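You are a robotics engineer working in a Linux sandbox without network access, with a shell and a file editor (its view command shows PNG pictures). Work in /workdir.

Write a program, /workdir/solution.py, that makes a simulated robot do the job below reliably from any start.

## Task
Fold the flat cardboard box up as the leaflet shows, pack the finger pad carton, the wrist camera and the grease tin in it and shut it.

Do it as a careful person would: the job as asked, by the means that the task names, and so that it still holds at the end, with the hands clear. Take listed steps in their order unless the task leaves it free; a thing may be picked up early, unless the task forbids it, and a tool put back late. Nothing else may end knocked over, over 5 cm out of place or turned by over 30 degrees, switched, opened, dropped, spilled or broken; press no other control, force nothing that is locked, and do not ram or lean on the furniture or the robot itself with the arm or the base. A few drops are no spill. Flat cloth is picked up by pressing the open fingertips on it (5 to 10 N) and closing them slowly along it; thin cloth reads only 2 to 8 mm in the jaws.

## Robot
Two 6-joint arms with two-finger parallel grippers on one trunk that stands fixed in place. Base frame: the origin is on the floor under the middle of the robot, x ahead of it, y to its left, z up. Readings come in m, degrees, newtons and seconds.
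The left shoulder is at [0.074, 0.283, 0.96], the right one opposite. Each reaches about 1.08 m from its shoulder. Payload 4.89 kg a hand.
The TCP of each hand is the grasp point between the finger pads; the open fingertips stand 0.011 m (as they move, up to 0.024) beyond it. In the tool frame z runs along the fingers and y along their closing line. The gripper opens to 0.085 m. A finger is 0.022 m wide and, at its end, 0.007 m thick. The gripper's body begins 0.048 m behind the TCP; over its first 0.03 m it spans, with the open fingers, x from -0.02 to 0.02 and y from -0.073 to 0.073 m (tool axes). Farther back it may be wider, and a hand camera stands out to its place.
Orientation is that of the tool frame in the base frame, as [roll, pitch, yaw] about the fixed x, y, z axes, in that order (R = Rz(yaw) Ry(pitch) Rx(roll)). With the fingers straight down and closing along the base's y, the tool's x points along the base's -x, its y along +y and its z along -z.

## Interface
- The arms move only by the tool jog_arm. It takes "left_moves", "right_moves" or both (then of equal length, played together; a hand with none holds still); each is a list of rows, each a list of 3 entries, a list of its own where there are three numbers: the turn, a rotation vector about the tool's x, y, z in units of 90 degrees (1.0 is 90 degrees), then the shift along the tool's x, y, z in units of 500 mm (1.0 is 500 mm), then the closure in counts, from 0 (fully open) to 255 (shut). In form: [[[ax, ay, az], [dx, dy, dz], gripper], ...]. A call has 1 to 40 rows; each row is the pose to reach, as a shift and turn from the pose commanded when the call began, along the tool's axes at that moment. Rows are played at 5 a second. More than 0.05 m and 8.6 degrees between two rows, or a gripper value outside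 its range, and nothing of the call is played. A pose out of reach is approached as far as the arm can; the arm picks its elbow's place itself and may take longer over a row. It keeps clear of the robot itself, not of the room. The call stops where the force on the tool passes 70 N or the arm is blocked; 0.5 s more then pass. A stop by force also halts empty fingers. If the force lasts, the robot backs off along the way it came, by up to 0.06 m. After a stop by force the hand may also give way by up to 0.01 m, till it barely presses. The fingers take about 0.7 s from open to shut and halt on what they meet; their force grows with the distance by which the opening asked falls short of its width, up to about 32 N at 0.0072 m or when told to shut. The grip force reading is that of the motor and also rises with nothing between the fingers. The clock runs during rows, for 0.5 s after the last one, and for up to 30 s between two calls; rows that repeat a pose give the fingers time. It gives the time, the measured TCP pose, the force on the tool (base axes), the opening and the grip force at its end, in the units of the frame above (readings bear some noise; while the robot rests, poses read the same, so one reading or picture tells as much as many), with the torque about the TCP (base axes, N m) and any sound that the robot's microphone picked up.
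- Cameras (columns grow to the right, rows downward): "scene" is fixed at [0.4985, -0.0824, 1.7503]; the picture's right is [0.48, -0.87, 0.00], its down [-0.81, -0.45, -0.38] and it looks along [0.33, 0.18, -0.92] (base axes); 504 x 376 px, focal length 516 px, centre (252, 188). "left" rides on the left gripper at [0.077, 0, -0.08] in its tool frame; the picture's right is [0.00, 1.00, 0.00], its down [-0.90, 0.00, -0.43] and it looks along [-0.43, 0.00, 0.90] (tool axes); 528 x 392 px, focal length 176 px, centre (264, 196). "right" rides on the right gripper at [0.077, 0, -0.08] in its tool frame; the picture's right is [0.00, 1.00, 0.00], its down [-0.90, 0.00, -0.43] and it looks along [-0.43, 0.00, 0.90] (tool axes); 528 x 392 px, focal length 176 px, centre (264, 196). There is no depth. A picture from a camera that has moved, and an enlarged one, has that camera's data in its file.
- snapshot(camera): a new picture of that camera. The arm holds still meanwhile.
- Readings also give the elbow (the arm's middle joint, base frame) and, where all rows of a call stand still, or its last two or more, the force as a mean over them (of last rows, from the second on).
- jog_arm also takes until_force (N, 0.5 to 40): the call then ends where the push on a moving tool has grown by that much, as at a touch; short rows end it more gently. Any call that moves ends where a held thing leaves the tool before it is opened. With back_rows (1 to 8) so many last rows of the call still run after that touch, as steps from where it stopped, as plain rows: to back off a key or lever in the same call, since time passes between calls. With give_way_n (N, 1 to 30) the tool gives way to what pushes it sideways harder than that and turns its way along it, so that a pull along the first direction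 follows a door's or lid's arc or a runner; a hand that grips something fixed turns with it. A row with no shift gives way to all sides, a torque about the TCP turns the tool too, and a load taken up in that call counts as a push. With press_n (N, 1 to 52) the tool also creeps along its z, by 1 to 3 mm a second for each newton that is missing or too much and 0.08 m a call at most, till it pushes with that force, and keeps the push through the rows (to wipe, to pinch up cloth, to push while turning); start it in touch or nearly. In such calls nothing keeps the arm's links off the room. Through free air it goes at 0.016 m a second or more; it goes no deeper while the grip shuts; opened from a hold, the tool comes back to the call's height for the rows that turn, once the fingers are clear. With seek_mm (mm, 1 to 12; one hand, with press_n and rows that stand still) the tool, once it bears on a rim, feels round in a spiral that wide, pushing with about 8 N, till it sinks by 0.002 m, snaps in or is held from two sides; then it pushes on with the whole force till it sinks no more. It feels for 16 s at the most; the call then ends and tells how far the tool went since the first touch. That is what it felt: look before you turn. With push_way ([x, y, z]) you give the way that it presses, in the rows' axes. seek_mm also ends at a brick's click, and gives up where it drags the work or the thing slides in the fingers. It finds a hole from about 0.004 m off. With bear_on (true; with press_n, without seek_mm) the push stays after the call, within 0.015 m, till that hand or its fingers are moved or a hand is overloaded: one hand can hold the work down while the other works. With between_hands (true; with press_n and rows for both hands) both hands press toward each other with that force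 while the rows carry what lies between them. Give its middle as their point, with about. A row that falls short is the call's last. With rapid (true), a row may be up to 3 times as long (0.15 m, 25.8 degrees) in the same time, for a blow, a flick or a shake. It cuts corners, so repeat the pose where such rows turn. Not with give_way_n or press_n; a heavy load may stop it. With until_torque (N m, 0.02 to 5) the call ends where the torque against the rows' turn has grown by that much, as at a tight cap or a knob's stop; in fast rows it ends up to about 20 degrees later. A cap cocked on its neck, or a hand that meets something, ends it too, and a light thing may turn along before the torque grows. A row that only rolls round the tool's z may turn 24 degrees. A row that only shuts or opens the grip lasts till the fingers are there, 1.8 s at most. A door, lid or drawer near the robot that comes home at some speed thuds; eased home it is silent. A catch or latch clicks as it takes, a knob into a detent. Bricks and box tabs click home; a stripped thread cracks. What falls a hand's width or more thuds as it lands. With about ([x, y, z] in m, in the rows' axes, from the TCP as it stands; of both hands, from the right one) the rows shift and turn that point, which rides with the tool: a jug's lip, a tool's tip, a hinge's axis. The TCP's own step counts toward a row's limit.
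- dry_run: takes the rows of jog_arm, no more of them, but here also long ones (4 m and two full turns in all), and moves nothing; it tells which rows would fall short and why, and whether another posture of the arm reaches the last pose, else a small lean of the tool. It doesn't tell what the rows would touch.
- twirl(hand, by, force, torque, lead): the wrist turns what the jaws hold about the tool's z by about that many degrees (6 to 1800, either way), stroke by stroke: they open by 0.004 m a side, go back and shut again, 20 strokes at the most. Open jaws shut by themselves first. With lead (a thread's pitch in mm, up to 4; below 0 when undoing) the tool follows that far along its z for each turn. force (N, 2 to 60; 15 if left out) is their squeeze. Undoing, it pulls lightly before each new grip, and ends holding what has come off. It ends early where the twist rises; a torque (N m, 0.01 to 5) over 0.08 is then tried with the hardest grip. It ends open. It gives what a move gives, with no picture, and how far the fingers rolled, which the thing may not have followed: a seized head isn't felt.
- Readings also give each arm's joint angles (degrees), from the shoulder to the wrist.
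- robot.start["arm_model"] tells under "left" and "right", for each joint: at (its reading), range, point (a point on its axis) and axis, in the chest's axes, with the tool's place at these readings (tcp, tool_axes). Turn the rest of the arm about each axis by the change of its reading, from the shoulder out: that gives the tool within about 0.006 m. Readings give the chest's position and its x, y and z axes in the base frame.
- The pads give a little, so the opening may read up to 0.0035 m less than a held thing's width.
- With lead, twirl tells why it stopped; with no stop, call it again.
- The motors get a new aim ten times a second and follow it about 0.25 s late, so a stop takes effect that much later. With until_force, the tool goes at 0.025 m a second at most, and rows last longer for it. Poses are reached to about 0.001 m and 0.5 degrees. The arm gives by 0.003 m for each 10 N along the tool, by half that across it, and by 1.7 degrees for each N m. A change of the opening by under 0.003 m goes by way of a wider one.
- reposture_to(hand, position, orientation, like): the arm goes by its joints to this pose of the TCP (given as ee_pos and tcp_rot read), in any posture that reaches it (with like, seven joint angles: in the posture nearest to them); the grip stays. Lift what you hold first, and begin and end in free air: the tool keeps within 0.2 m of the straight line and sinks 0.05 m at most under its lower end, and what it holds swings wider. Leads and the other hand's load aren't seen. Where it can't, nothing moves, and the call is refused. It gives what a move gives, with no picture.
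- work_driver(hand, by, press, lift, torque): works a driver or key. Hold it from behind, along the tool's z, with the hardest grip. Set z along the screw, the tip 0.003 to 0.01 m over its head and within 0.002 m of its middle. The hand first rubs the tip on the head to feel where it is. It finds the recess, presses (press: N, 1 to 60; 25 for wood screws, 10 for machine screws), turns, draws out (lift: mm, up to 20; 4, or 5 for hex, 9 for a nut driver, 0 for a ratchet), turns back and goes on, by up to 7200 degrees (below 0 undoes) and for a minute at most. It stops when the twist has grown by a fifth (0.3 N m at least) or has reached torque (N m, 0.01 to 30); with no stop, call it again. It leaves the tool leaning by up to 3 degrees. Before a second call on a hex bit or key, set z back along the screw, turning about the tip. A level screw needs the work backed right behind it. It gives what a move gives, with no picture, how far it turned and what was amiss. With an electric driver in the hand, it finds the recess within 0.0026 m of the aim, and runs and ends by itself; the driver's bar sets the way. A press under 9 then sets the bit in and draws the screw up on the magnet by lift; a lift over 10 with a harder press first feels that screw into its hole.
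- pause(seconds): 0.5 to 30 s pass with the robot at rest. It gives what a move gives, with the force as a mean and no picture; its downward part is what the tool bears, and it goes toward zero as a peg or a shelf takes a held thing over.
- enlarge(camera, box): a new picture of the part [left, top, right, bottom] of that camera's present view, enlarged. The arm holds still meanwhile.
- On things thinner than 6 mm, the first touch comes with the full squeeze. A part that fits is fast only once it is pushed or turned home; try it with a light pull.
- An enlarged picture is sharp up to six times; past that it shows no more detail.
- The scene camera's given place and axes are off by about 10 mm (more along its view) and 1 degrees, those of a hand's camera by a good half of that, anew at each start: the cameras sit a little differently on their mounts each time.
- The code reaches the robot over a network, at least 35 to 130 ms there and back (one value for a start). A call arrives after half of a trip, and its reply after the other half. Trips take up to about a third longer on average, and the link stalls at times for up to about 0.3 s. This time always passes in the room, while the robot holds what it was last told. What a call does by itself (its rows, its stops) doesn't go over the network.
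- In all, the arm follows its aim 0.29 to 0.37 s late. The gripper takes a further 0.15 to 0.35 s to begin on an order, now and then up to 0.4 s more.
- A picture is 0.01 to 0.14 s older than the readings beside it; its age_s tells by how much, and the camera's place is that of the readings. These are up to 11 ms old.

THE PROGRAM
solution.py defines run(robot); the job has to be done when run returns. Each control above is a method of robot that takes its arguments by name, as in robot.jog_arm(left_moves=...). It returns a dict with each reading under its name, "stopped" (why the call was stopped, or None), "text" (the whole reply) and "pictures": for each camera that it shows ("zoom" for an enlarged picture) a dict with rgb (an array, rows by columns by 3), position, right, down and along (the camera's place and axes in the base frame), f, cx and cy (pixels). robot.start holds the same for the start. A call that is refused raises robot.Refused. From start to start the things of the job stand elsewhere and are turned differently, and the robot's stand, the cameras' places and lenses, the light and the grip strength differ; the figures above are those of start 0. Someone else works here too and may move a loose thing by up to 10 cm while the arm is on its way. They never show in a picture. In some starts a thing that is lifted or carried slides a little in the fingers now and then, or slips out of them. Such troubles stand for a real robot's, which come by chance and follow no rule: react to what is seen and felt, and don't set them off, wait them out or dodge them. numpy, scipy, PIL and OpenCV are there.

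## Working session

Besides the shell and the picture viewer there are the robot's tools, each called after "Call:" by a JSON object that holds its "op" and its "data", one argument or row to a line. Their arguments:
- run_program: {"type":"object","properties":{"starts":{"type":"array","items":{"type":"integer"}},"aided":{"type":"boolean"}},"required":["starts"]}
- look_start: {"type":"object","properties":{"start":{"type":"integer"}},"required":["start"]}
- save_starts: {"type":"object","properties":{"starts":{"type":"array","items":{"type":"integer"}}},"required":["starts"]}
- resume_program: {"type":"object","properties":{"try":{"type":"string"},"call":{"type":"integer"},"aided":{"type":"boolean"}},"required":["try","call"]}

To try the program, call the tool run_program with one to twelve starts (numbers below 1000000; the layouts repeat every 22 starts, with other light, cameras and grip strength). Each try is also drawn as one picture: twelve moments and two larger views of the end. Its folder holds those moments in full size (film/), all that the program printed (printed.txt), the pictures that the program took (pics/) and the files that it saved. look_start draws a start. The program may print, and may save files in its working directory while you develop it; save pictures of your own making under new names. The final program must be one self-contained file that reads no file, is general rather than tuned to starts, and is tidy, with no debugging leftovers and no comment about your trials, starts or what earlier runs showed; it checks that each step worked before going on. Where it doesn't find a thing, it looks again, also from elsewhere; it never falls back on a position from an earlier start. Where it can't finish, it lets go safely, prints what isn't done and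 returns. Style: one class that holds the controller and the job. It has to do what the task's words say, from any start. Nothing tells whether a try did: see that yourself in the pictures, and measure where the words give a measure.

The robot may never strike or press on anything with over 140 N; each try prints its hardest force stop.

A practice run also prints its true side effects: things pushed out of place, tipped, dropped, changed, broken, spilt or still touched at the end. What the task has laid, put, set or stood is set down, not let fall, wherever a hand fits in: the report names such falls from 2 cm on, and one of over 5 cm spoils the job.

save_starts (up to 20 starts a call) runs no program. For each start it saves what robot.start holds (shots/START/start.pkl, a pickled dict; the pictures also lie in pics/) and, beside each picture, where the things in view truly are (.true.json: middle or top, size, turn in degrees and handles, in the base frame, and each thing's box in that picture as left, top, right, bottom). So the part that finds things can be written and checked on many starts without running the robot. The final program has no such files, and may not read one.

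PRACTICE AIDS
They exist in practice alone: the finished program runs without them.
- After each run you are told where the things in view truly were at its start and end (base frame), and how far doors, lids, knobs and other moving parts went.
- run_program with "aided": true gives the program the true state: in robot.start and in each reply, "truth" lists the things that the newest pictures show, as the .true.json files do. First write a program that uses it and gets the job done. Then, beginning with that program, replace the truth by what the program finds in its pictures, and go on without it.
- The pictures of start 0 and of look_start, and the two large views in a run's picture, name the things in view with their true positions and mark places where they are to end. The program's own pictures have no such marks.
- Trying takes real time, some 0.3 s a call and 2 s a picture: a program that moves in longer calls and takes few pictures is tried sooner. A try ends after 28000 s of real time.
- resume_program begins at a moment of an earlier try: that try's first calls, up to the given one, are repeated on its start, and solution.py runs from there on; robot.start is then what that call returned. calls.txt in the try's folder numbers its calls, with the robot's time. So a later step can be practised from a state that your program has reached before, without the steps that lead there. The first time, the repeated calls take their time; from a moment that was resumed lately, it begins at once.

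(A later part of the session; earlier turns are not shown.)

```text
truly, at the start (base frame, m): flat cardboard box middle [0.772, 0.081, 0.741], turned 64.0 degrees; finger pad carton middle [0.981, -0.083, 0.75], turned 68.0 degrees; flat cardboard box inside top [0.771, 0.082, 0.743], turned 64.0 degrees; wrist camera middle [0.902, -0.266, 0.749], turned 57.0 degrees; grease tin middle [1.084, -0.146, 0.749], turned 161.0 degrees; flat cardboard box lid middle [0.574, 0.18, 0.741], turned to 0.0 degrees (shut 90.0, open 0.0); flat cardboard box left lid wing middle [0.523, 0.085, 0.741], turned to 0.0 degrees (shut 90.0, open 0.0); flat cardboard box lid flap middle [0.481, 0.225, 0.741], turned to 0.0 degrees (shut 90.0, open 0.0); flat cardboard box back wall middle [0.671, 0.132, 0.741], turned to -0.0 degrees (shut 90.0, open 0.0); flat cardboard box left back ear middle [0.619, 0.025, 0.741], turned to 0.0 degrees (shut 90.0, open 0.0); flat cardboard box right lid wing middle [0.619, 0.277, 0.741], turned to 0.0 degrees (shut 90.0, open 0.0); flat cardboard box right back ear middle [0.724, 0.237, 0.741], turned to 0.0 degrees (shut 90.0, open 0.0); flat cardboard box left side middle [0.72, -0.025, 0.741], turned to 0.0 degrees (shut 90.0, open 0.0); flat cardboard box right side middle [0.825, 0.187, 0.741], turned to 0.0 degrees (shut 90.0, open 0.0)
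truly, at the end (base frame, m): flat cardboard box middle [0.675, 0.06, 0.741], turned 55.0 degrees; finger pad carton middle [0.68, 0.116, 0.753], turned 145.0 degrees; flat cardboard box inside top [0.674, 0.061, 0.743], turned 55.0 degrees; wrist camera middle [0.615, 0.046, 0.752], turned 145.0 degrees; grease tin middle [1.103, -0.193, 0.749], turned 162.0 degrees; flat cardboard box lid flap middle [0.452, 0.218, 0.876], turned to 46.4 degrees (shut 90.0, open 0.0); flat cardboard box right lid wing middle [0.567, 0.243, 0.827], turned to 89.9 degrees (shut 90.0, open 0.0); flat cardboard box lid middle [0.51, 0.177, 0.808], turned to 12.5 degrees (shut 90.0, open 0.0); flat cardboard box left lid wing middle [0.467, 0.101, 0.827], turned to 90.2 degrees (shut 90.0, open 0.0); flat cardboard box left side middle [0.622, -0.015, 0.768], turned to 89.2 degrees (shut 90.0, open 0.0); flat cardboard box right back ear middle [0.64, 0.161, 0.768], turned to 82.8 degrees (shut 90.0, open 0.0); flat cardboard box left back ear middle [0.568, 0.059, 0.768], turned to 82.9 degrees (shut 90.0, open 0.0); flat cardboard box back wall middle [0.584, 0.124, 0.752], turned to 22.3 degrees (shut 90.0, open 0.0); flat cardboard box wall top middle [0.743, 0.011, 0.794], turned to 90.9 degrees (shut 90.0, open 0.0); flat cardboard box right side middle [0.728, 0.135, 0.768], turned to 89.3 degrees (shut 90.0, open 0.0); flat cardboard box inner wall middle [0.74, 0.014, 0.768], turned to 88.4 degrees (shut 90.0, open 0.0)
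truly, parts that move: flat cardboard box lid turns from 90 (shut) to 0 (open) degrees: 0 at the start, -1.3 to 32.1 on the way, 12.5 at the end; flat cardboard box left lid wing turns from 90 (shut) to 0 (open) degrees: 0 at the start, 0 to 172 on the way, 90.2 at the end; flat cardboard box lid flap turns from 90 (shut) to 0 (open) degrees: 0 at the start, 0 to 112.6 on the way, 46.4 at the end; flat cardboard box back wall turns from 90 (shut) to 0 (open) degrees: -0 at the start, -2.5 to 22.4 on the way, 22.3 at the end; flat cardboard box left back ear turns from 90 (shut) to 0 (open) degrees: 0 at the start, -54.1 to 133.1 on the way, 82.9 at the end; flat cardboard box right lid wing turns from 90 (shut) to 0 (open) degrees: 0 at the start, 0 to 172 on the way, 89.9 at the end; flat cardboard box right back ear turns from 90 (shut) to 0 (open) degrees: 0 at the start, -40.7 to 133.6 on the way, 82.8 at the end; flat cardboard box left side turns from 90 (shut) to 0 (open) degrees: 0 at the start, 0 to 154.9 on the way, 89.2 at the end
packing the grease tin: no hand can get at the grease tin
packing the grease tin: no hand can get at the grease tin
packing the grease tin: no hand can get at the grease tin
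packing the grease tin: no hand can get at the grease tin
packing the grease tin: no hand can get at the grease tin
packing the grease tin: no hand can get at the grease tin
packing the grease tin: no hand can get at the grease tin
packing the grease tin: no hand can get at the grease tin
Stopped: packing the grease tin fails again and again. Not done: packing the grease tin, shutting the lid

start 224: the program ran to its end; ended at 1193 s after 528 calls; force stops 0; side effects: none; picture: runs/042_start224/film.png
truly, at the start (base frame, m): flat cardboard box middle [0.686, 0.061, 0.741], turned 59.0 degrees; finger pad carton middle [1.03, -0.055, 0.75], turned 124.0 degrees; flat cardboard box inside top [0.685, 0.062, 0.743], turned 59.0 degrees; wrist camera middle [0.803, -0.185, 0.749], turned 112.0 degrees; grease tin middle [0.891, -0.098, 0.749], turned -49.0 degrees; flat cardboard box right back ear middle [0.651, 0.221, 0.741], turned to 0.0 degrees (shut 90.0, open 0.0); flat cardboard box right side middle [0.747, 0.163, 0.741], turned to 0.0 degrees (shut 90.0, open 0.0); flat cardboard box right lid wing middle [0.55, 0.27, 0.741], turned to 0.0 degrees (shut 90.0, open 0.0); flat cardboard box back wall middle [0.589, 0.12, 0.741], turned to -0.0 degrees (shut 90.0, open 0.0); flat cardboard box lid middle [0.497, 0.176, 0.741], turned to 0.0 degrees (shut 90.0, open 0.0); box leaflet middle [0.938, 0.323, 0.873], turned -28.0 degrees; flat cardboard box left front ear middle [0.721, -0.098, 0.741], turned to -0.0 degrees (shut 90.0, open 0.0); flat cardboard box right front ear middle [0.844, 0.104, 0.741], turned to -0.0 degrees (shut 90.0, open 0.0); flat cardboard box front wall middle [0.783, 0.003, 0.741], turned to -0.0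 degrees (shut 90.0, open 0.0); flat cardboard box left back ear middle [0.529, 0.019, 0.741], turned to 0.0 degrees (shut 90.0, open 0.0); flat cardboard box lid flap middle [0.409, 0.23, 0.741], turned to 0.0 degrees (shut 90.0, open 0.0)
truly, at the end (base frame, m): flat cardboard box left lid wing middle [0.571, -0.019, 0.773], turned to 88.5 degrees (shut 90.0, open 0.0); flat cardboard box left side middle [0.569, -0.023, 0.768], turned to 89.3 degrees (shut 90.0, open 0.0); flat cardboard box wall top middle [0.693, -0.026, 0.795], turned to 78.1 degrees (shut 90.0, open 0.0); flat cardboard box lid middle [0.635, 0.041, 0.794], turned to 90.4 degrees (shut 90.0, open 0.0); flat cardboard box back wall middle [0.582, 0.102, 0.768], turned to 90.0 degrees (shut 90.0, open 0.0); flat cardboard box lid flap middle [0.688, -0.021, 0.771], turned to 89.8 degrees (shut 90.0, open 0.0); flat cardboard box inner wall middle [0.691, -0.023, 0.77], turned to 100.9 degrees (shut 90.0, open 0.0); flat cardboard box front wall middle [0.695, -0.028, 0.768], turned to 89.6 degrees (shut 90.0, open 0.0); flat cardboard box right side middle [0.708, 0.097, 0.768], turned to 89.3 degrees (shut 90.0, open 0.0)
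truly, parts that move: flat cardboard box right back ear turns from 90 (shut) to 0 (open) degrees: 0 at the start, -40.8 to 131.6 on the way, 89.6 at the end; flat cardboard box right side turns from 90 (shut) to 0 (open) degrees: 0 at the start, 0 to 151.2 on the way, 89.3 at the end; flat cardboard box right lid wing turns from 90 (shut) to 0 (open) degrees: 0 at the start, 0 to 169.3 on the way, 89.8 at the end; flat cardboard box back wall turns from 90 (shut) to 0 (open) degrees: -0 at the start, -2.2 to 90.5 on the way, 90 at the end; flat cardboard box lid turns from 90 (shut) to 0 (open) degrees: 0 at the start, -1.2 to 90.4 on the way, 90.4 at the end; flat cardboard box left front ear turns from 90 (shut) to 0 (open) degrees: -0 at the start, -55.5 to 133.7 on the way, 89.6 at the end; flat cardboard box right front ear turns from 90 (shut) to 0 (open) degrees: -0 at the start, -40.9 to 135.8 on the way, 89.6 at the end; flat cardboard box front wall turns from 90 (shut) to 0 (open) degrees: -0 at the start, -0.1 to 90.5 on the way, 89.6 at the end
The box is folded, packed and shut.

start 225: the program ran to its end; ended at 1201 s after 526 calls; force stops 0; side effects: none; picture: runs/042_start225/film.png
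truly, at the start (base frame, m): flat cardboard box middle [0.64, 0.196, 0.741], turned 45.0 degrees; finger pad carton middle [0.67, -0.059, 0.75], turned 89.0 degrees; flat cardboard box inside top [0.639, 0.198, 0.743], turned 45.0 degrees; wrist camera middle [0.835, 0.008, 0.749], turned 64.0 degrees; grease tin middle [0.903, -0.037, 0.749], turned 178.0 degrees; flat cardboard box right back ear middle [0.644, 0.359, 0.741], turned to 0.0 degrees (shut 90.0, open 0.0); flat cardboard box right lid wing middle [0.558, 0.432, 0.741], turned to 0.0 degrees (shut 90.0, open 0.0); tennis ball middle [0.843, -0.139, 0.777], turned -75.0 degrees; flat cardboard box lid middle [0.484, 0.353, 0.741], turned to 0.0 degrees (shut 90.0, open 0.0); flat cardboard box right side middle [0.724, 0.28, 0.741], turned to 0.0 degrees (shut 90.0, open 0.0); flat cardboard box back wall middle [0.56, 0.277, 0.741], turned to -0.0 degrees (shut 90.0, open 0.0); odds dish middle [0.843, -0.139, 0.753], turned -75.0 degrees; flat cardboard box lid flap middle [0.411, 0.427, 0.741], turned to 0.0 degrees (shut 90.0, open 0.0); box leaflet middle [0.943, 0.34, 0.873], turned -56.0 degrees; flat cardboard box left front ear middle [0.635, 0.033, 0.741], turned to -0.0 degrees (shut 90.0, open 0.0); flat cardboard box left lid wing middle [0.405, 0.28, 0.741], turned to 0.0 degrees (shut 90.0, open 0.0)
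truly, at the end (base frame, m): flat cardboard box wall top middle [0.634, 0.126, 0.795], turned to 86.4 degrees (shut 90.0, open 0.0); flat cardboard box left lid wing middle [0.512, 0.146, 0.773], turned to 88.2 degrees (shut 90.0, open 0.0); flat cardboard box lid flap middle [0.629, 0.132, 0.772], turned to 87.1 degrees (shut 90.0, open 0.0); flat cardboard box left side middle [0.511, 0.14, 0.768], turned to 89.3 degrees (shut 90.0, open 0.0); flat cardboard box front wall middle [0.636, 0.123, 0.768], turned to 89.5 degrees (shut 90.0, open 0.0); flat cardboard box inner wall middle [0.632, 0.129, 0.769], turned to 92.9 degrees (shut 90.0, open 0.0); flat cardboard box lid middle [0.582, 0.2, 0.794], turned to 92.6 degrees (shut 90.0, open 0.0); flat cardboard box back wall middle [0.535, 0.265, 0.768], turned to 87.6 degrees (shut 90.0, open 0.0); flat cardboard box right side middle [0.66, 0.247, 0.768], turned to 89.3 degrees (shut 90.0, open 0.0); light switch rocker middle [0.767, 0.767, 1.123], turned to 7.0 degrees (shut -7.0, open 7.0)
truly, parts that move: flat cardboard box right back ear turns from 90 (shut) to 0 (open) degrees: 0 at the start, -43.4 to 131.2 on the way, 89.6 at the end; flat cardboard box right lid wing turns from 90 (shut) to 0 (open) degrees: 0 at the start, 0 to 172 on the way, 89.2 at the end; flat cardboard box lid turns from 90 (shut) to 0 (open) degrees: 0 at the start, -0.8 to 92.6 on the way, 92.6 at the end; flat cardboard box right side turns from 90 (shut) to 0 (open) degrees: 0 at the start, 0 to 152.1 on the way, 89.3 at the end; flat cardboard box back wall turns from 90 (shut) to 0 (open) degrees: -0 at the start, -2 to 90.5 on the way, 87.6 at the end; flat cardboard box lid flap turns from 90 (shut) to 0 (open) degrees: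 0 at the start, 0 to 113.4 on the way, 87.1 at the end; flat cardboard box left front ear turns from 90 (shut) to 0 (open) degrees: -0 at the start, -51 to 134.9 on the way, 89.6 at the end; flat cardboard box left lid wing turns from 90 (shut) to 0 (open) degrees: 0 at the start, 0 to 170.2 on the way, 88.2 at the end
The box is folded, packed and shut.

start 226: the program ran to its end; ended at 1175 s after 523 calls; force stops 0; side effects: none; picture: runs/042_start226/film.png
truly, at the start (base frame, m): flat cardboard box middle [0.706, -0.008, 0.741], turned 39.0 degrees; finger pad carton middle [0.818, -0.251, 0.75], turned 175.0 degrees; flat cardboard box inside top [0.705, -0.006, 0.743], turned 39.0 degrees; wrist camera middle [0.867, -0.35, 0.749], turned 162.0 degrees; grease tin middle [0.933, -0.217, 0.749], turned 158.0 degrees; flat cardboard box lid middle [0.567, 0.165, 0.741], turned to 0.0 degrees (shut 90.0, open 0.0); flat cardboard box left lid wing middle [0.481, 0.1, 0.741], turned to 0.0 degrees (shut 90.0, open 0.0); flat cardboard box back wall middle [0.635, 0.081, 0.741], turned to -0.0 degrees (shut 90.0, open 0.0); flat cardboard box left back ear middle [0.543, 0.006, 0.741], turned to 0.0 degrees (shut 90.0, open 0.0); flat cardboard box lid flap middle [0.502, 0.245, 0.741], turned to 0.0 degrees (shut 90.0, open 0.0); flat cardboard box right lid wing middle [0.649, 0.235, 0.741], turned to 0.0 degrees (shut 90.0, open 0.0); flat cardboard box right back ear middle [0.727, 0.154, 0.741], turned to 0.0 degrees (shut 90.0, open 0.0); flat cardboard box left side middle [0.614, -0.082, 0.741], turned to 0.0 degrees (shut 90.0, open 0.0); flat cardboard box right side middle [0.798, 0.066, 0.741], turned to 0.0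 degrees (shut 90.0, open 0.0); flat cardboard box left front ear middle [0.684, -0.169, 0.741], turned to -0.0 degrees (shut 90.0, open 0.0); flat cardboard box front wall middle [0.777, -0.096, 0.741], turned to -0.0 degrees (shut 90.0, open 0.0)
truly, at the end (base frame, m): flat cardboard box left lid wing middle [0.582, -0.082, 0.773], turned to 89.0 degrees (shut 90.0, open 0.0); flat cardboard box left side middle [0.583, -0.088, 0.768], turned to 89.4 degrees (shut 90.0, open 0.0); flat cardboard box back wall middle [0.566, 0.038, 0.768], turned to 87.6 degrees (shut 90.0, open 0.0); flat cardboard box lid middle [0.631, -0.01, 0.794], turned to 92.9 degrees (shut 90.0, open 0.0); flat cardboard box wall top middle [0.704, -0.063, 0.795], turned to 87.4 degrees (shut 90.0, open 0.0); flat cardboard box right lid wing middle [0.685, 0.059, 0.773], turned to 89.4 degrees (shut 90.0, open 0.0); flat cardboard box right side middle [0.691, 0.061, 0.768], turned to 89.4 degrees (shut 90.0, open 0.0); flat cardboard box lid flap middle [0.698, -0.058, 0.771], turned to 86.8 degrees (shut 90.0, open 0.0); flat cardboard box inner wall middle [0.701, -0.06, 0.769], turned to 91.9 degrees (shut 90.0, open 0.0); flat cardboard box front wall middle [0.707, -0.065, 0.768], turned to 89.5 degrees (shut 90.0, open 0.0)
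truly, parts that move: flat cardboard box lid turns from 90 (shut) to 0 (open) degrees: 0 at the start, -0.4 to 92.9 on the way, 92.9 at the end; flat cardboard box left lid wing turns from 90 (shut) to 0 (open) degrees: 0 at the start, -0.3 to 172 on the way, 89 at the end; flat cardboard box back wall turns from 90 (shut) to 0 (open) degrees: -0 at the start, -2 to 90.5 on the way, 87.6 at the end; flat cardboard box left back ear turns from 90 (shut) to 0 (open) degrees: 0 at the start, -63 to 134 on the way, 89.5 at the end; flat cardboard box lid flap turns from 90 (shut) to 0 (open) degrees: 0 at the start, 0 to 111.4 on the way, 86.8 at the end; flat cardboard box right lid wing turns from 90 (shut) to 0 (open) degrees: 0 at the start, 0 to 172 on the way, 89.4 at the end; flat cardboard box right back ear turns from 90 (shut) to 0 (open) degrees: 0 at the start, -37.2 to 132.3 on the way, 89.5 at the end; flat cardboard box left side turns from 90 (shut) to 0 (open) degrees: 0 at the start, 0 to 157.5 on the way, 89.4 at the end
The box is folded, packed and shut.

start 233: the program ran to its end; ended at 1270 s after 553 calls; force stops 0; side effects: none; picture: runs/042_start233/film.png
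truly, at the start (base frame, m): flat cardboard box middle [0.503, -0.334, 0.741], turned 12.0 degrees; finger pad carton middle [0.575, -0.713, 0.75], turned -136.0 degrees; flat cardboard box inside top [0.503, -0.332, 0.743], turned 12.0 degrees; wrist camera middle [0.572, -0.586, 0.749], turned 101.0 degrees; grease tin middle [0.449, -0.6, 0.749], turned 10.0 degrees; flat cardboard box right lid wing middle [0.559, -0.091, 0.741], turned to 0.0 degrees (shut 90.0, open 0.0); flat cardboard box lid middle [0.455, -0.118, 0.741], turned to 0.0 degrees (shut 90.0, open 0.0); flat cardboard box lid flap middle [0.433, -0.017, 0.741], turned to 0.0 degrees (shut 90.0, open 0.0); flat cardboard box right back ear middle [0.594, -0.199, 0.741], turned to 0.0 degrees (shut 90.0, open 0.0); flat cardboard box left front ear middle [0.412, -0.469, 0.741], turned to -0.0 degrees (shut 90.0, open 0.0); tennis ball middle [0.459, -0.72, 0.777], turned -83.0 degrees; flat cardboard box back wall middle [0.478, -0.223, 0.741], turned to -0.0 degrees (shut 90.0, open 0.0); flat cardboard box inner wall middle [0.54, -0.503, 0.741], turned to -0.0 degrees (shut 90.0, open 0.0); flat cardboard box wall top middle [0.534, -0.474, 0.741], turned to -0.0 degrees (shut 90.0, open 0.0); flat cardboard box front wall middle [0.527, -0.445, 0.741], turned to -0.0 degrees (shut 90.0, open 0.0); odds dish middle [0.459, -0.72, 0.753], turned -83.0 degrees
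truly, at the end (base frame, m): flat cardboard box wall top middle [0.492, -0.292, 0.795], turned to 82.6 degrees (shut 90.0, open 0.0); flat cardboard box front wall middle [0.493, -0.295, 0.768], turned to 89.5 degrees (shut 90.0, open 0.0); flat cardboard box inner wall middle [0.492, -0.288, 0.769], turned to 96.5 degrees (shut 90.0, open 0.0); flat cardboard box lid flap middle [0.492, -0.284, 0.769], turned to 86.4 degrees (shut 90.0, open 0.0); flat cardboard box lid middle [0.486, -0.202, 0.793], turned to 93.4 degrees (shut 90.0, open 0.0); flat cardboard box left lid wing middle [0.399, -0.211, 0.772], turned to 89.4 degrees (shut 90.0, open 0.0); flat cardboard box back wall middle [0.48, -0.121, 0.768], turned to 87.7 degrees (shut 90.0, open 0.0); flat cardboard box left side middle [0.395, -0.215, 0.768], turned to 89.5 degrees (shut 90.0, open 0.0); flat cardboard box right side middle [0.578, -0.202, 0.768], turned to 89.5 degrees (shut 90.0, open 0.0); tennis ball middle [0.459, -0.72, 0.777], turned -83.0 degrees
truly, parts that move: flat cardboard box right lid wing turns from 90 (shut) to 0 (open) degrees: 0 at the start, 0 to 169.7 on the way, 88.7 at the end; flat cardboard box lid turns from 90 (shut) to 0 (open) degrees: 0 at the start, -0.8 to 93.4 on the way, 93.4 at the end; flat cardboard box lid flap turns from 90 (shut) to 0 (open) degrees: 0 at the start, 0 to 109.1 on the way, 86.4 at the end; flat cardboard box right back ear turns from 90 (shut) to 0 (open) degrees: 0 at the start, -32.2 to 132.3 on the way, 89.7 at the end; flat cardboard box left front ear turns from 90 (shut) to 0 (open) degrees: -0 at the start, -41.4 to 135.5 on the way, 89.6 at the end; flat cardboard box back wall turns from 90 (shut) to 0 (open) degrees: -0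 at the start, -1.9 to 90.5 on the way, 87.7 at the end; flat cardboard box inner wall turns from 90 (shut) to 0 (open) degrees: -0 at the start, -0 to 124.4 on the way, 96.5 at the end; flat cardboard box wall top turns from 90 (shut) to 0 (open) degrees: -0 at the start, -0 to 95 on the way, 82.6 at the end
The box is folded, packed and shut.

start 238: the program ran to its end; ended at 1254 s after 534 calls; force stops 0; side effects: none; picture: runs/042_start238/film.png
truly, at the start (base frame, m): flat cardboard box middle [0.701, 0.275, 0.741], turned 58.0 degrees; finger pad carton middle [0.89, 0.094, 0.75], turned 38.0 degrees; flat cardboard box inside top [0.7, 0.276, 0.743], turned 58.0 degrees; wrist camera middle [0.873, -0.067, 0.749], turned 162.0 degrees; grease tin middle [1.049, 0.109, 0.749], turned -9.0 degrees; flat cardboard box right back ear middle [0.669, 0.435, 0.741], turned to 0.0 degrees (shut 90.0, open 0.0); flat cardboard box back wall middle [0.605, 0.336, 0.741], turned to -0.0 degrees (shut 90.0, open 0.0); flat cardboard box right side middle [0.764, 0.375, 0.741], turned to 0.0 degrees (shut 90.0, open 0.0); flat cardboard box right lid wing middle [0.569, 0.486, 0.741], turned to 0.0 degrees (shut 90.0, open 0.0); flat cardboard box lid middle [0.514, 0.393, 0.741], turned to 0.0 degrees (shut 90.0, open 0.0); flat cardboard box right front ear middle [0.859, 0.315, 0.741], turned to -0.0 degrees (shut 90.0, open 0.0); flat cardboard box front wall middle [0.797, 0.215, 0.741], turned to -0.0 degrees (shut 90.0, open 0.0); flat cardboard box left back ear middle [0.543, 0.236, 0.741], turned to 0.0 degrees (shut 90.0, open 0.0); flat cardboard box left side middle [0.638, 0.175, 0.741], turned to 0.0 degrees (shut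 90.0, open 0.0); flat cardboard box wall top middle [0.822, 0.199, 0.741], turned to -0.0 degrees (shut 90.0, open 0.0); flat cardboard box left lid wing middle [0.454, 0.304, 0.741], turned to 0.0 degrees (shut 90.0, open 0.0)
truly, at the end (base frame, m): flat cardboard box left lid wing middle [0.579, 0.131, 0.772], turned to 88.0 degrees (shut 90.0, open 0.0); flat cardboard box left side middle [0.578, 0.125, 0.768], turned to 89.5 degrees (shut 90.0, open 0.0); flat cardboard box lid middle [0.646, 0.187, 0.793], turned to 93.6 degrees (shut 90.0, open 0.0); flat cardboard box back wall middle [0.597, 0.251, 0.768], turned to 87.7 degrees (shut 90.0, open 0.0); flat cardboard box wall top middle [0.702, 0.115, 0.795], turned to 86.5 degrees (shut 90.0, open 0.0); flat cardboard box lid flap middle [0.697, 0.122, 0.769], turned to 86.2 degrees (shut 90.0, open 0.0); flat cardboard box inner wall middle [0.699, 0.118, 0.769], turned to 92.7 degrees (shut 90.0, open 0.0); flat cardboard box front wall middle [0.704, 0.113, 0.768], turned to 89.5 degrees (shut 90.0, open 0.0); flat cardboard box right side middle [0.723, 0.238, 0.768], turned to 89.5 degrees (shut 90.0, open 0.0)
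truly, parts that move: flat cardboard box right back ear turns from 90 (shut) to 0 (open) degrees: 0 at the start, -40.1 to 130.9 on the way, 89.6 at the end; flat cardboard box back wall turns from 90 (shut) to 0 (open) degrees: -0 at the start, -1.9 to 90.5 on the way, 87.7 at the end; flat cardboard box right side turns from 90 (shut) to 0 (open) degrees: 0 at the start, 0 to 151 on the way, 89.5 at the end; flat cardboard box right lid wing turns from 90 (shut) to 0 (open) degrees: 0 at the start, 0 to 171.9 on the way, 90.6 at the end; flat cardboard box lid turns from 90 (shut) to 0 (open) degrees: 0 at the start, -0.3 to 93.6 on the way, 93.6 at the end; flat cardboard box right front ear turns from 90 (shut) to 0 (open) degrees: -0 at the start, -40.2 to 132.8 on the way, 89.6 at the end; flat cardboard box front wall turns from 90 (shut) to 0 (open) degrees: -0 at the start, -0.1 to 90.5 on the way, 89.5 at the end; flat cardboard box left back ear turns from 90 (shut) to 0 (open) degrees: 0 at the start, -45.9 to 133.8 on the way, 89.6 at the end
The box is folded, packed and shut.

start 240: the program ran to its end; ended at 1178 s after 515 calls; force stops 0; side effects: none; picture: runs/042_start240/film.png
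truly, at the start (base frame, m): flat cardboard box middle [0.761, 0.161, 0.741], turned 71.0 degrees; finger pad carton middle [0.878, -0.151, 0.75], turned 139.0 degrees; flat cardboard box inside top [0.76, 0.162, 0.743], turned 71.0 degrees; wrist camera middle [0.813, -0.077, 0.749], turned -59.0 degrees; grease tin middle [1.034, 0.138, 0.749], turned 41.0 degrees; flat cardboard box right lid wing middle [0.583, 0.334, 0.741], turned to 0.0 degrees (shut 90.0, open 0.0); flat cardboard box lid middle [0.552, 0.231, 0.741], turned to -0.0 degrees (shut 90.0, open 0.0); flat cardboard box right back ear middle [0.692, 0.309, 0.741], turned to 0.0 degrees (shut 90.0, open 0.0); flat cardboard box back wall middle [0.654, 0.197, 0.741], turned to -0.0 degrees (shut 90.0, open 0.0); flat cardboard box lid flap middle [0.453, 0.264, 0.741], turned to 0.0 degrees (shut 90.0, open 0.0); flat cardboard box left lid wing middle [0.514, 0.13, 0.741], turned to 0.0 degrees (shut 90.0, open 0.0); flat cardboard box left back ear middle [0.617, 0.085, 0.741], turned to 0.0 degrees (shut 90.0, open 0.0); flat cardboard box right side middle [0.799, 0.273, 0.741], turned to -0.0 degrees (shut 90.0, open 0.0); flat cardboard box left side middle [0.724, 0.049, 0.741], turned to 0.0 degrees (shut 90.0, open 0.0)
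truly, at the end (base frame, m): flat cardboard box left lid wing middle [0.573, 0.108, 0.773], turned to 88.0 degrees (shut 90.0, open 0.0); flat cardboard box left side middle [0.573, 0.103, 0.768], turned to 89.4 degrees (shut 90.0, open 0.0); flat cardboard box back wall middle [0.586, 0.229, 0.768], turned to 87.6 degrees (shut 90.0, open 0.0); flat cardboard box wall top middle [0.697, 0.099, 0.795], turned to 87.3 degrees (shut 90.0, open 0.0); flat cardboard box lid middle [0.638, 0.168, 0.794], turned to 92.9 degrees (shut 90.0, open 0.0); flat cardboard box lid flap middle [0.691, 0.105, 0.771], turned to 86.8 degrees (shut 90.0, open 0.0); flat cardboard box inner wall middle [0.694, 0.102, 0.769], turned to 92.0 degrees (shut 90.0, open 0.0); flat cardboard box front wall middle [0.699, 0.096, 0.768], turned to 89.5 degrees (shut 90.0, open 0.0); flat cardboard box right side middle [0.712, 0.222, 0.768], turned to 89.4 degrees (shut 90.0, open 0.0)
truly, parts that move: flat cardboard box right lid wing turns from 90 (shut) to 0 (open) degrees: 0 at the start, 0 to 168.8 on the way, 88.7 at the end; flat cardboard box lid turns from 90 (shut) to 0 (open) degrees: -0 at the start, -0.4 to 92.9 on the way, 92.9 at the end; flat cardboard box right back ear turns from 90 (shut) to 0 (open) degrees: 0 at the start, -41.9 to 132.1 on the way, 89.6 at the end; flat cardboard box back wall turns from 90 (shut) to 0 (open) degrees: -0 at the start, -1.9 to 90.5 on the way, 87.6 at the end; flat cardboard box lid flap turns from 90 (shut) to 0 (open) degrees: 0 at the start, 0 to 111.3 on the way, 86.8 at the end; flat cardboard box left lid wing turns from 90 (shut) to 0 (open) degrees: 0 at the start, 0 to 166.4 on the way, 88 at the end; flat cardboard box left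 back ear turns from 90 (shut) to 0 (open) degrees: 0 at the start, -47.6 to 132.5 on the way, 89.5 at the end; flat cardboard box right side turns from 90 (shut) to 0 (open) degrees: -0 at the start, -0 to 151.5 on the way, 89.4 at the end
The box is folded, packed and shut.

start 241: the program ran to its end; ended at 1166 s after 512 calls; force stops 0; side effects: none; picture: runs/042_start241/film.png
truly, at the start (base frame, m): flat cardboard box middle [0.623, 0.107, 0.741], turned 67.0 degrees; finger pad carton middle [0.741, -0.111, 0.75], turned 101.0 degrees; flat cardboard box inside top [0.622, 0.107, 0.743], turned 67.0 degrees; wrist camera middle [0.94, 0.07, 0.749], turned 158.0 degrees; grease tin middle [0.876, 0.01, 0.749], turned -156.0 degrees; flat cardboard box right back ear middle [0.567, 0.26, 0.741], turned to 0.0 degrees (shut 90.0, open 0.0); flat cardboard box right side middle [0.67, 0.215, 0.741], turned to 0.0 degrees (shut 90.0, open 0.0); flat cardboard box right lid wing middle [0.46, 0.295, 0.741], turned to 0.0 degrees (shut 90.0, open 0.0); box leaflet middle [0.927, 0.363, 0.873], turned -36.0 degrees; flat cardboard box left side middle [0.576, -0.002, 0.741], turned to 0.0 degrees (shut 90.0, open 0.0); flat cardboard box left front ear middle [0.68, -0.046, 0.741], turned to -0.0 degrees (shut 90.0, open 0.0); flat cardboard box right front ear middle [0.773, 0.17, 0.741], turned to -0.0 degrees (shut 90.0, open 0.0); flat cardboard box back wall middle [0.519, 0.152, 0.741], turned to -0.0 degrees (shut 90.0, open 0.0); flat cardboard box left back ear middle [0.473, 0.043, 0.741], turned to 0.0 degrees (shut 90.0, open 0.0); flat cardboard box lid middle [0.42, 0.195, 0.741], turned to -0.0 degrees (shut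 90.0, open 0.0); flat cardboard box front wall middle [0.727, 0.062, 0.741], turned to -0.0 degrees (shut 90.0, open 0.0)
truly, at the end (base frame, m): flat cardboard box left lid wing middle [0.586, 0.106, 0.773], turned to 88.3 degrees (shut 90.0, open 0.0); flat cardboard box left side middle [0.585, 0.1, 0.768], turned to 89.4 degrees (shut 90.0, open 0.0); flat cardboard box back wall middle [0.599, 0.226, 0.768], turned to 87.6 degrees (shut 90.0, open 0.0); flat cardboard box wall top middle [0.709, 0.096, 0.795], turned to 88.3 degrees (shut 90.0, open 0.0); flat cardboard box lid middle [0.651, 0.165, 0.794], turned to 92.8 degrees (shut 90.0, open 0.0); flat cardboard box lid flap middle [0.704, 0.102, 0.771], turned to 86.9 degrees (shut 90.0, open 0.0); flat cardboard box inner wall middle [0.707, 0.099, 0.769], turned to 91.0 degrees (shut 90.0, open 0.0); flat cardboard box front wall middle [0.711, 0.093, 0.768], turned to 89.5 degrees (shut 90.0, open 0.0); flat cardboard box right side middle [0.725, 0.219, 0.768], turned to 89.4 degrees (shut 90.0, open 0.0)
truly, parts that move: flat cardboard box right back ear turns from 90 (shut) to 0 (open) degrees: 0 at the start, -45.5 to 131.5 on the way, 89.5 at the end; flat cardboard box right side turns from 90 (shut) to 0 (open) degrees: 0 at the start, 0 to 152.5 on the way, 89.4 at the end; flat cardboard box right lid wing turns from 90 (shut) to 0 (open) degrees: 0 at the start, 0 to 172 on the way, 89.1 at the end; flat cardboard box left side turns from 90 (shut) to 0 (open) degrees: 0 at the start, 0 to 156.1 on the way, 89.4 at the end; flat cardboard box left front ear turns from 90 (shut) to 0 (open) degrees: -0 at the start, -58.6 to 132.9 on the way, 89.6 at the end; flat cardboard box right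 front ear turns from 90 (shut) to 0 (open) degrees: -0 at the start, -45.5 to 132.8 on the way, 89.6 at the end; flat cardboard box back wall turns from 90 (shut) to 0 (open) degrees: -0 at the start, -1.5 to 90.5 on the way, 87.6 at the end; flat cardboard box left back ear turns from 90 (shut) to 0 (open) degrees: 0 at the start, -58.6 to 133 on the way, 89.5 at the end
The box is folded, packed and shut.

start 231: the program ran to its end; ended at 1146 s after 528 calls; force stops 0; side effects: none; picture: runs/042_start231/film.png
truly, at the start (base frame, m): flat cardboard box middle [0.599, 0.152, 0.741], turned 50.0 degrees; finger pad carton middle [0.925, 0.009, 0.75], turned -16.0 degrees; flat cardboard box inside top [0.597, 0.153, 0.743], turned 50.0 degrees; wrist camera middle [0.745, -0.077, 0.749], turned 124.0 degrees; grease tin middle [0.799, -0.002, 0.749], turned -22.0 degrees; flat cardboard box right back ear middle [0.587, 0.314, 0.741], turned to 0.0 degrees (shut 90.0, open 0.0); flat cardboard box back wall middle [0.511, 0.224, 0.741], turned to -0.0 degrees (shut 90.0, open 0.0); flat cardboard box right lid wing middle [0.494, 0.378, 0.741], turned to 0.0 degrees (shut 90.0, open 0.0); flat cardboard box right side middle [0.674, 0.243, 0.741], turned to 0.0 degrees (shut 90.0, open 0.0); flat cardboard box lid middle [0.428, 0.293, 0.741], turned to 0.0 degrees (shut 90.0, open 0.0); flat cardboard box left back ear middle [0.437, 0.133, 0.741], turned to 0.0 degrees (shut 90.0, open 0.0); flat cardboard box left lid wing middle [0.357, 0.212, 0.741], turned to 0.0 degrees (shut 90.0, open 0.0); flat cardboard box lid flap middle [0.349, 0.359, 0.741], turned to 0.0 degrees (shut 90.0, open 0.0); flat cardboard box left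 side middle [0.523, 0.061, 0.741], turned to 0.0 degrees (shut 90.0, open 0.0); flat cardboard box right front ear middle [0.76, 0.171, 0.741], turned to -0.0 degrees (shut 90.0, open 0.0); box leaflet middle [0.86, 0.315, 0.873], turned -41.0 degrees
truly, at the end (base frame, m): flat cardboard box left lid wing middle [0.465, 0.068, 0.773], turned to 88.1 degrees (shut 90.0, open 0.0); flat cardboard box left side middle [0.463, 0.063, 0.768], turned to 89.4 degrees (shut 90.0, open 0.0); flat cardboard box wall top middle [0.581, 0.026, 0.795], turned to 86.8 degrees (shut 90.0, open 0.0); flat cardboard box back wall middle [0.509, 0.181, 0.768], turned to 87.7 degrees (shut 90.0, open 0.0); flat cardboard box lid middle [0.543, 0.108, 0.793], turned to 93.1 degrees (shut 90.0, open 0.0); flat cardboard box lid flap middle [0.578, 0.033, 0.77], turned to 86.6 degrees (shut 90.0, open 0.0); flat cardboard box inner wall middle [0.58, 0.029, 0.769], turned to 92.4 degrees (shut 90.0, open 0.0); flat cardboard box front wall middle [0.583, 0.023, 0.768], turned to 89.5 degrees (shut 90.0, open 0.0); flat cardboard box right side middle [0.629, 0.141, 0.768], turned to 89.4 degrees (shut 90.0, open 0.0)
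truly, parts that move: flat cardboard box right back ear turns from 90 (shut) to 0 (open) degrees: 0 at the start, -40.4 to 132.5 on the way, 89.6 at the end; flat cardboard box back wall turns from 90 (shut) to 0 (open) degrees: -0 at the start, -2.2 to 90.5 on the way, 87.7 at the end; flat cardboard box right lid wing turns from 90 (shut) to 0 (open) degrees: 0 at the start, 0 to 171.8 on the way, 88.6 at the end; flat cardboard box right side turns from 90 (shut) to 0 (open) degrees: 0 at the start, 0 to 151.2 on the way, 89.4 at the end; flat cardboard box lid turns from 90 (shut) to 0 (open) degrees: 0 at the start, -1 to 93.1 on the way, 93.1 at the end; flat cardboard box left back ear turns from 90 (shut) to 0 (open) degrees: 0 at the start, -49.6 to 131.9 on the way, 89.6 at the end; flat cardboard box left lid wing turns from 90 (shut) to 0 (open) degrees: 0 at the start, 0 to 167 on the way, 88.1 at the end; flat cardboard box lid flap turns from 90 (shut) to 0 (open) degrees: 0 at the start, 0 to 111.6 on the way, 86.6 at the end
The box is folded, packed and shut.
```

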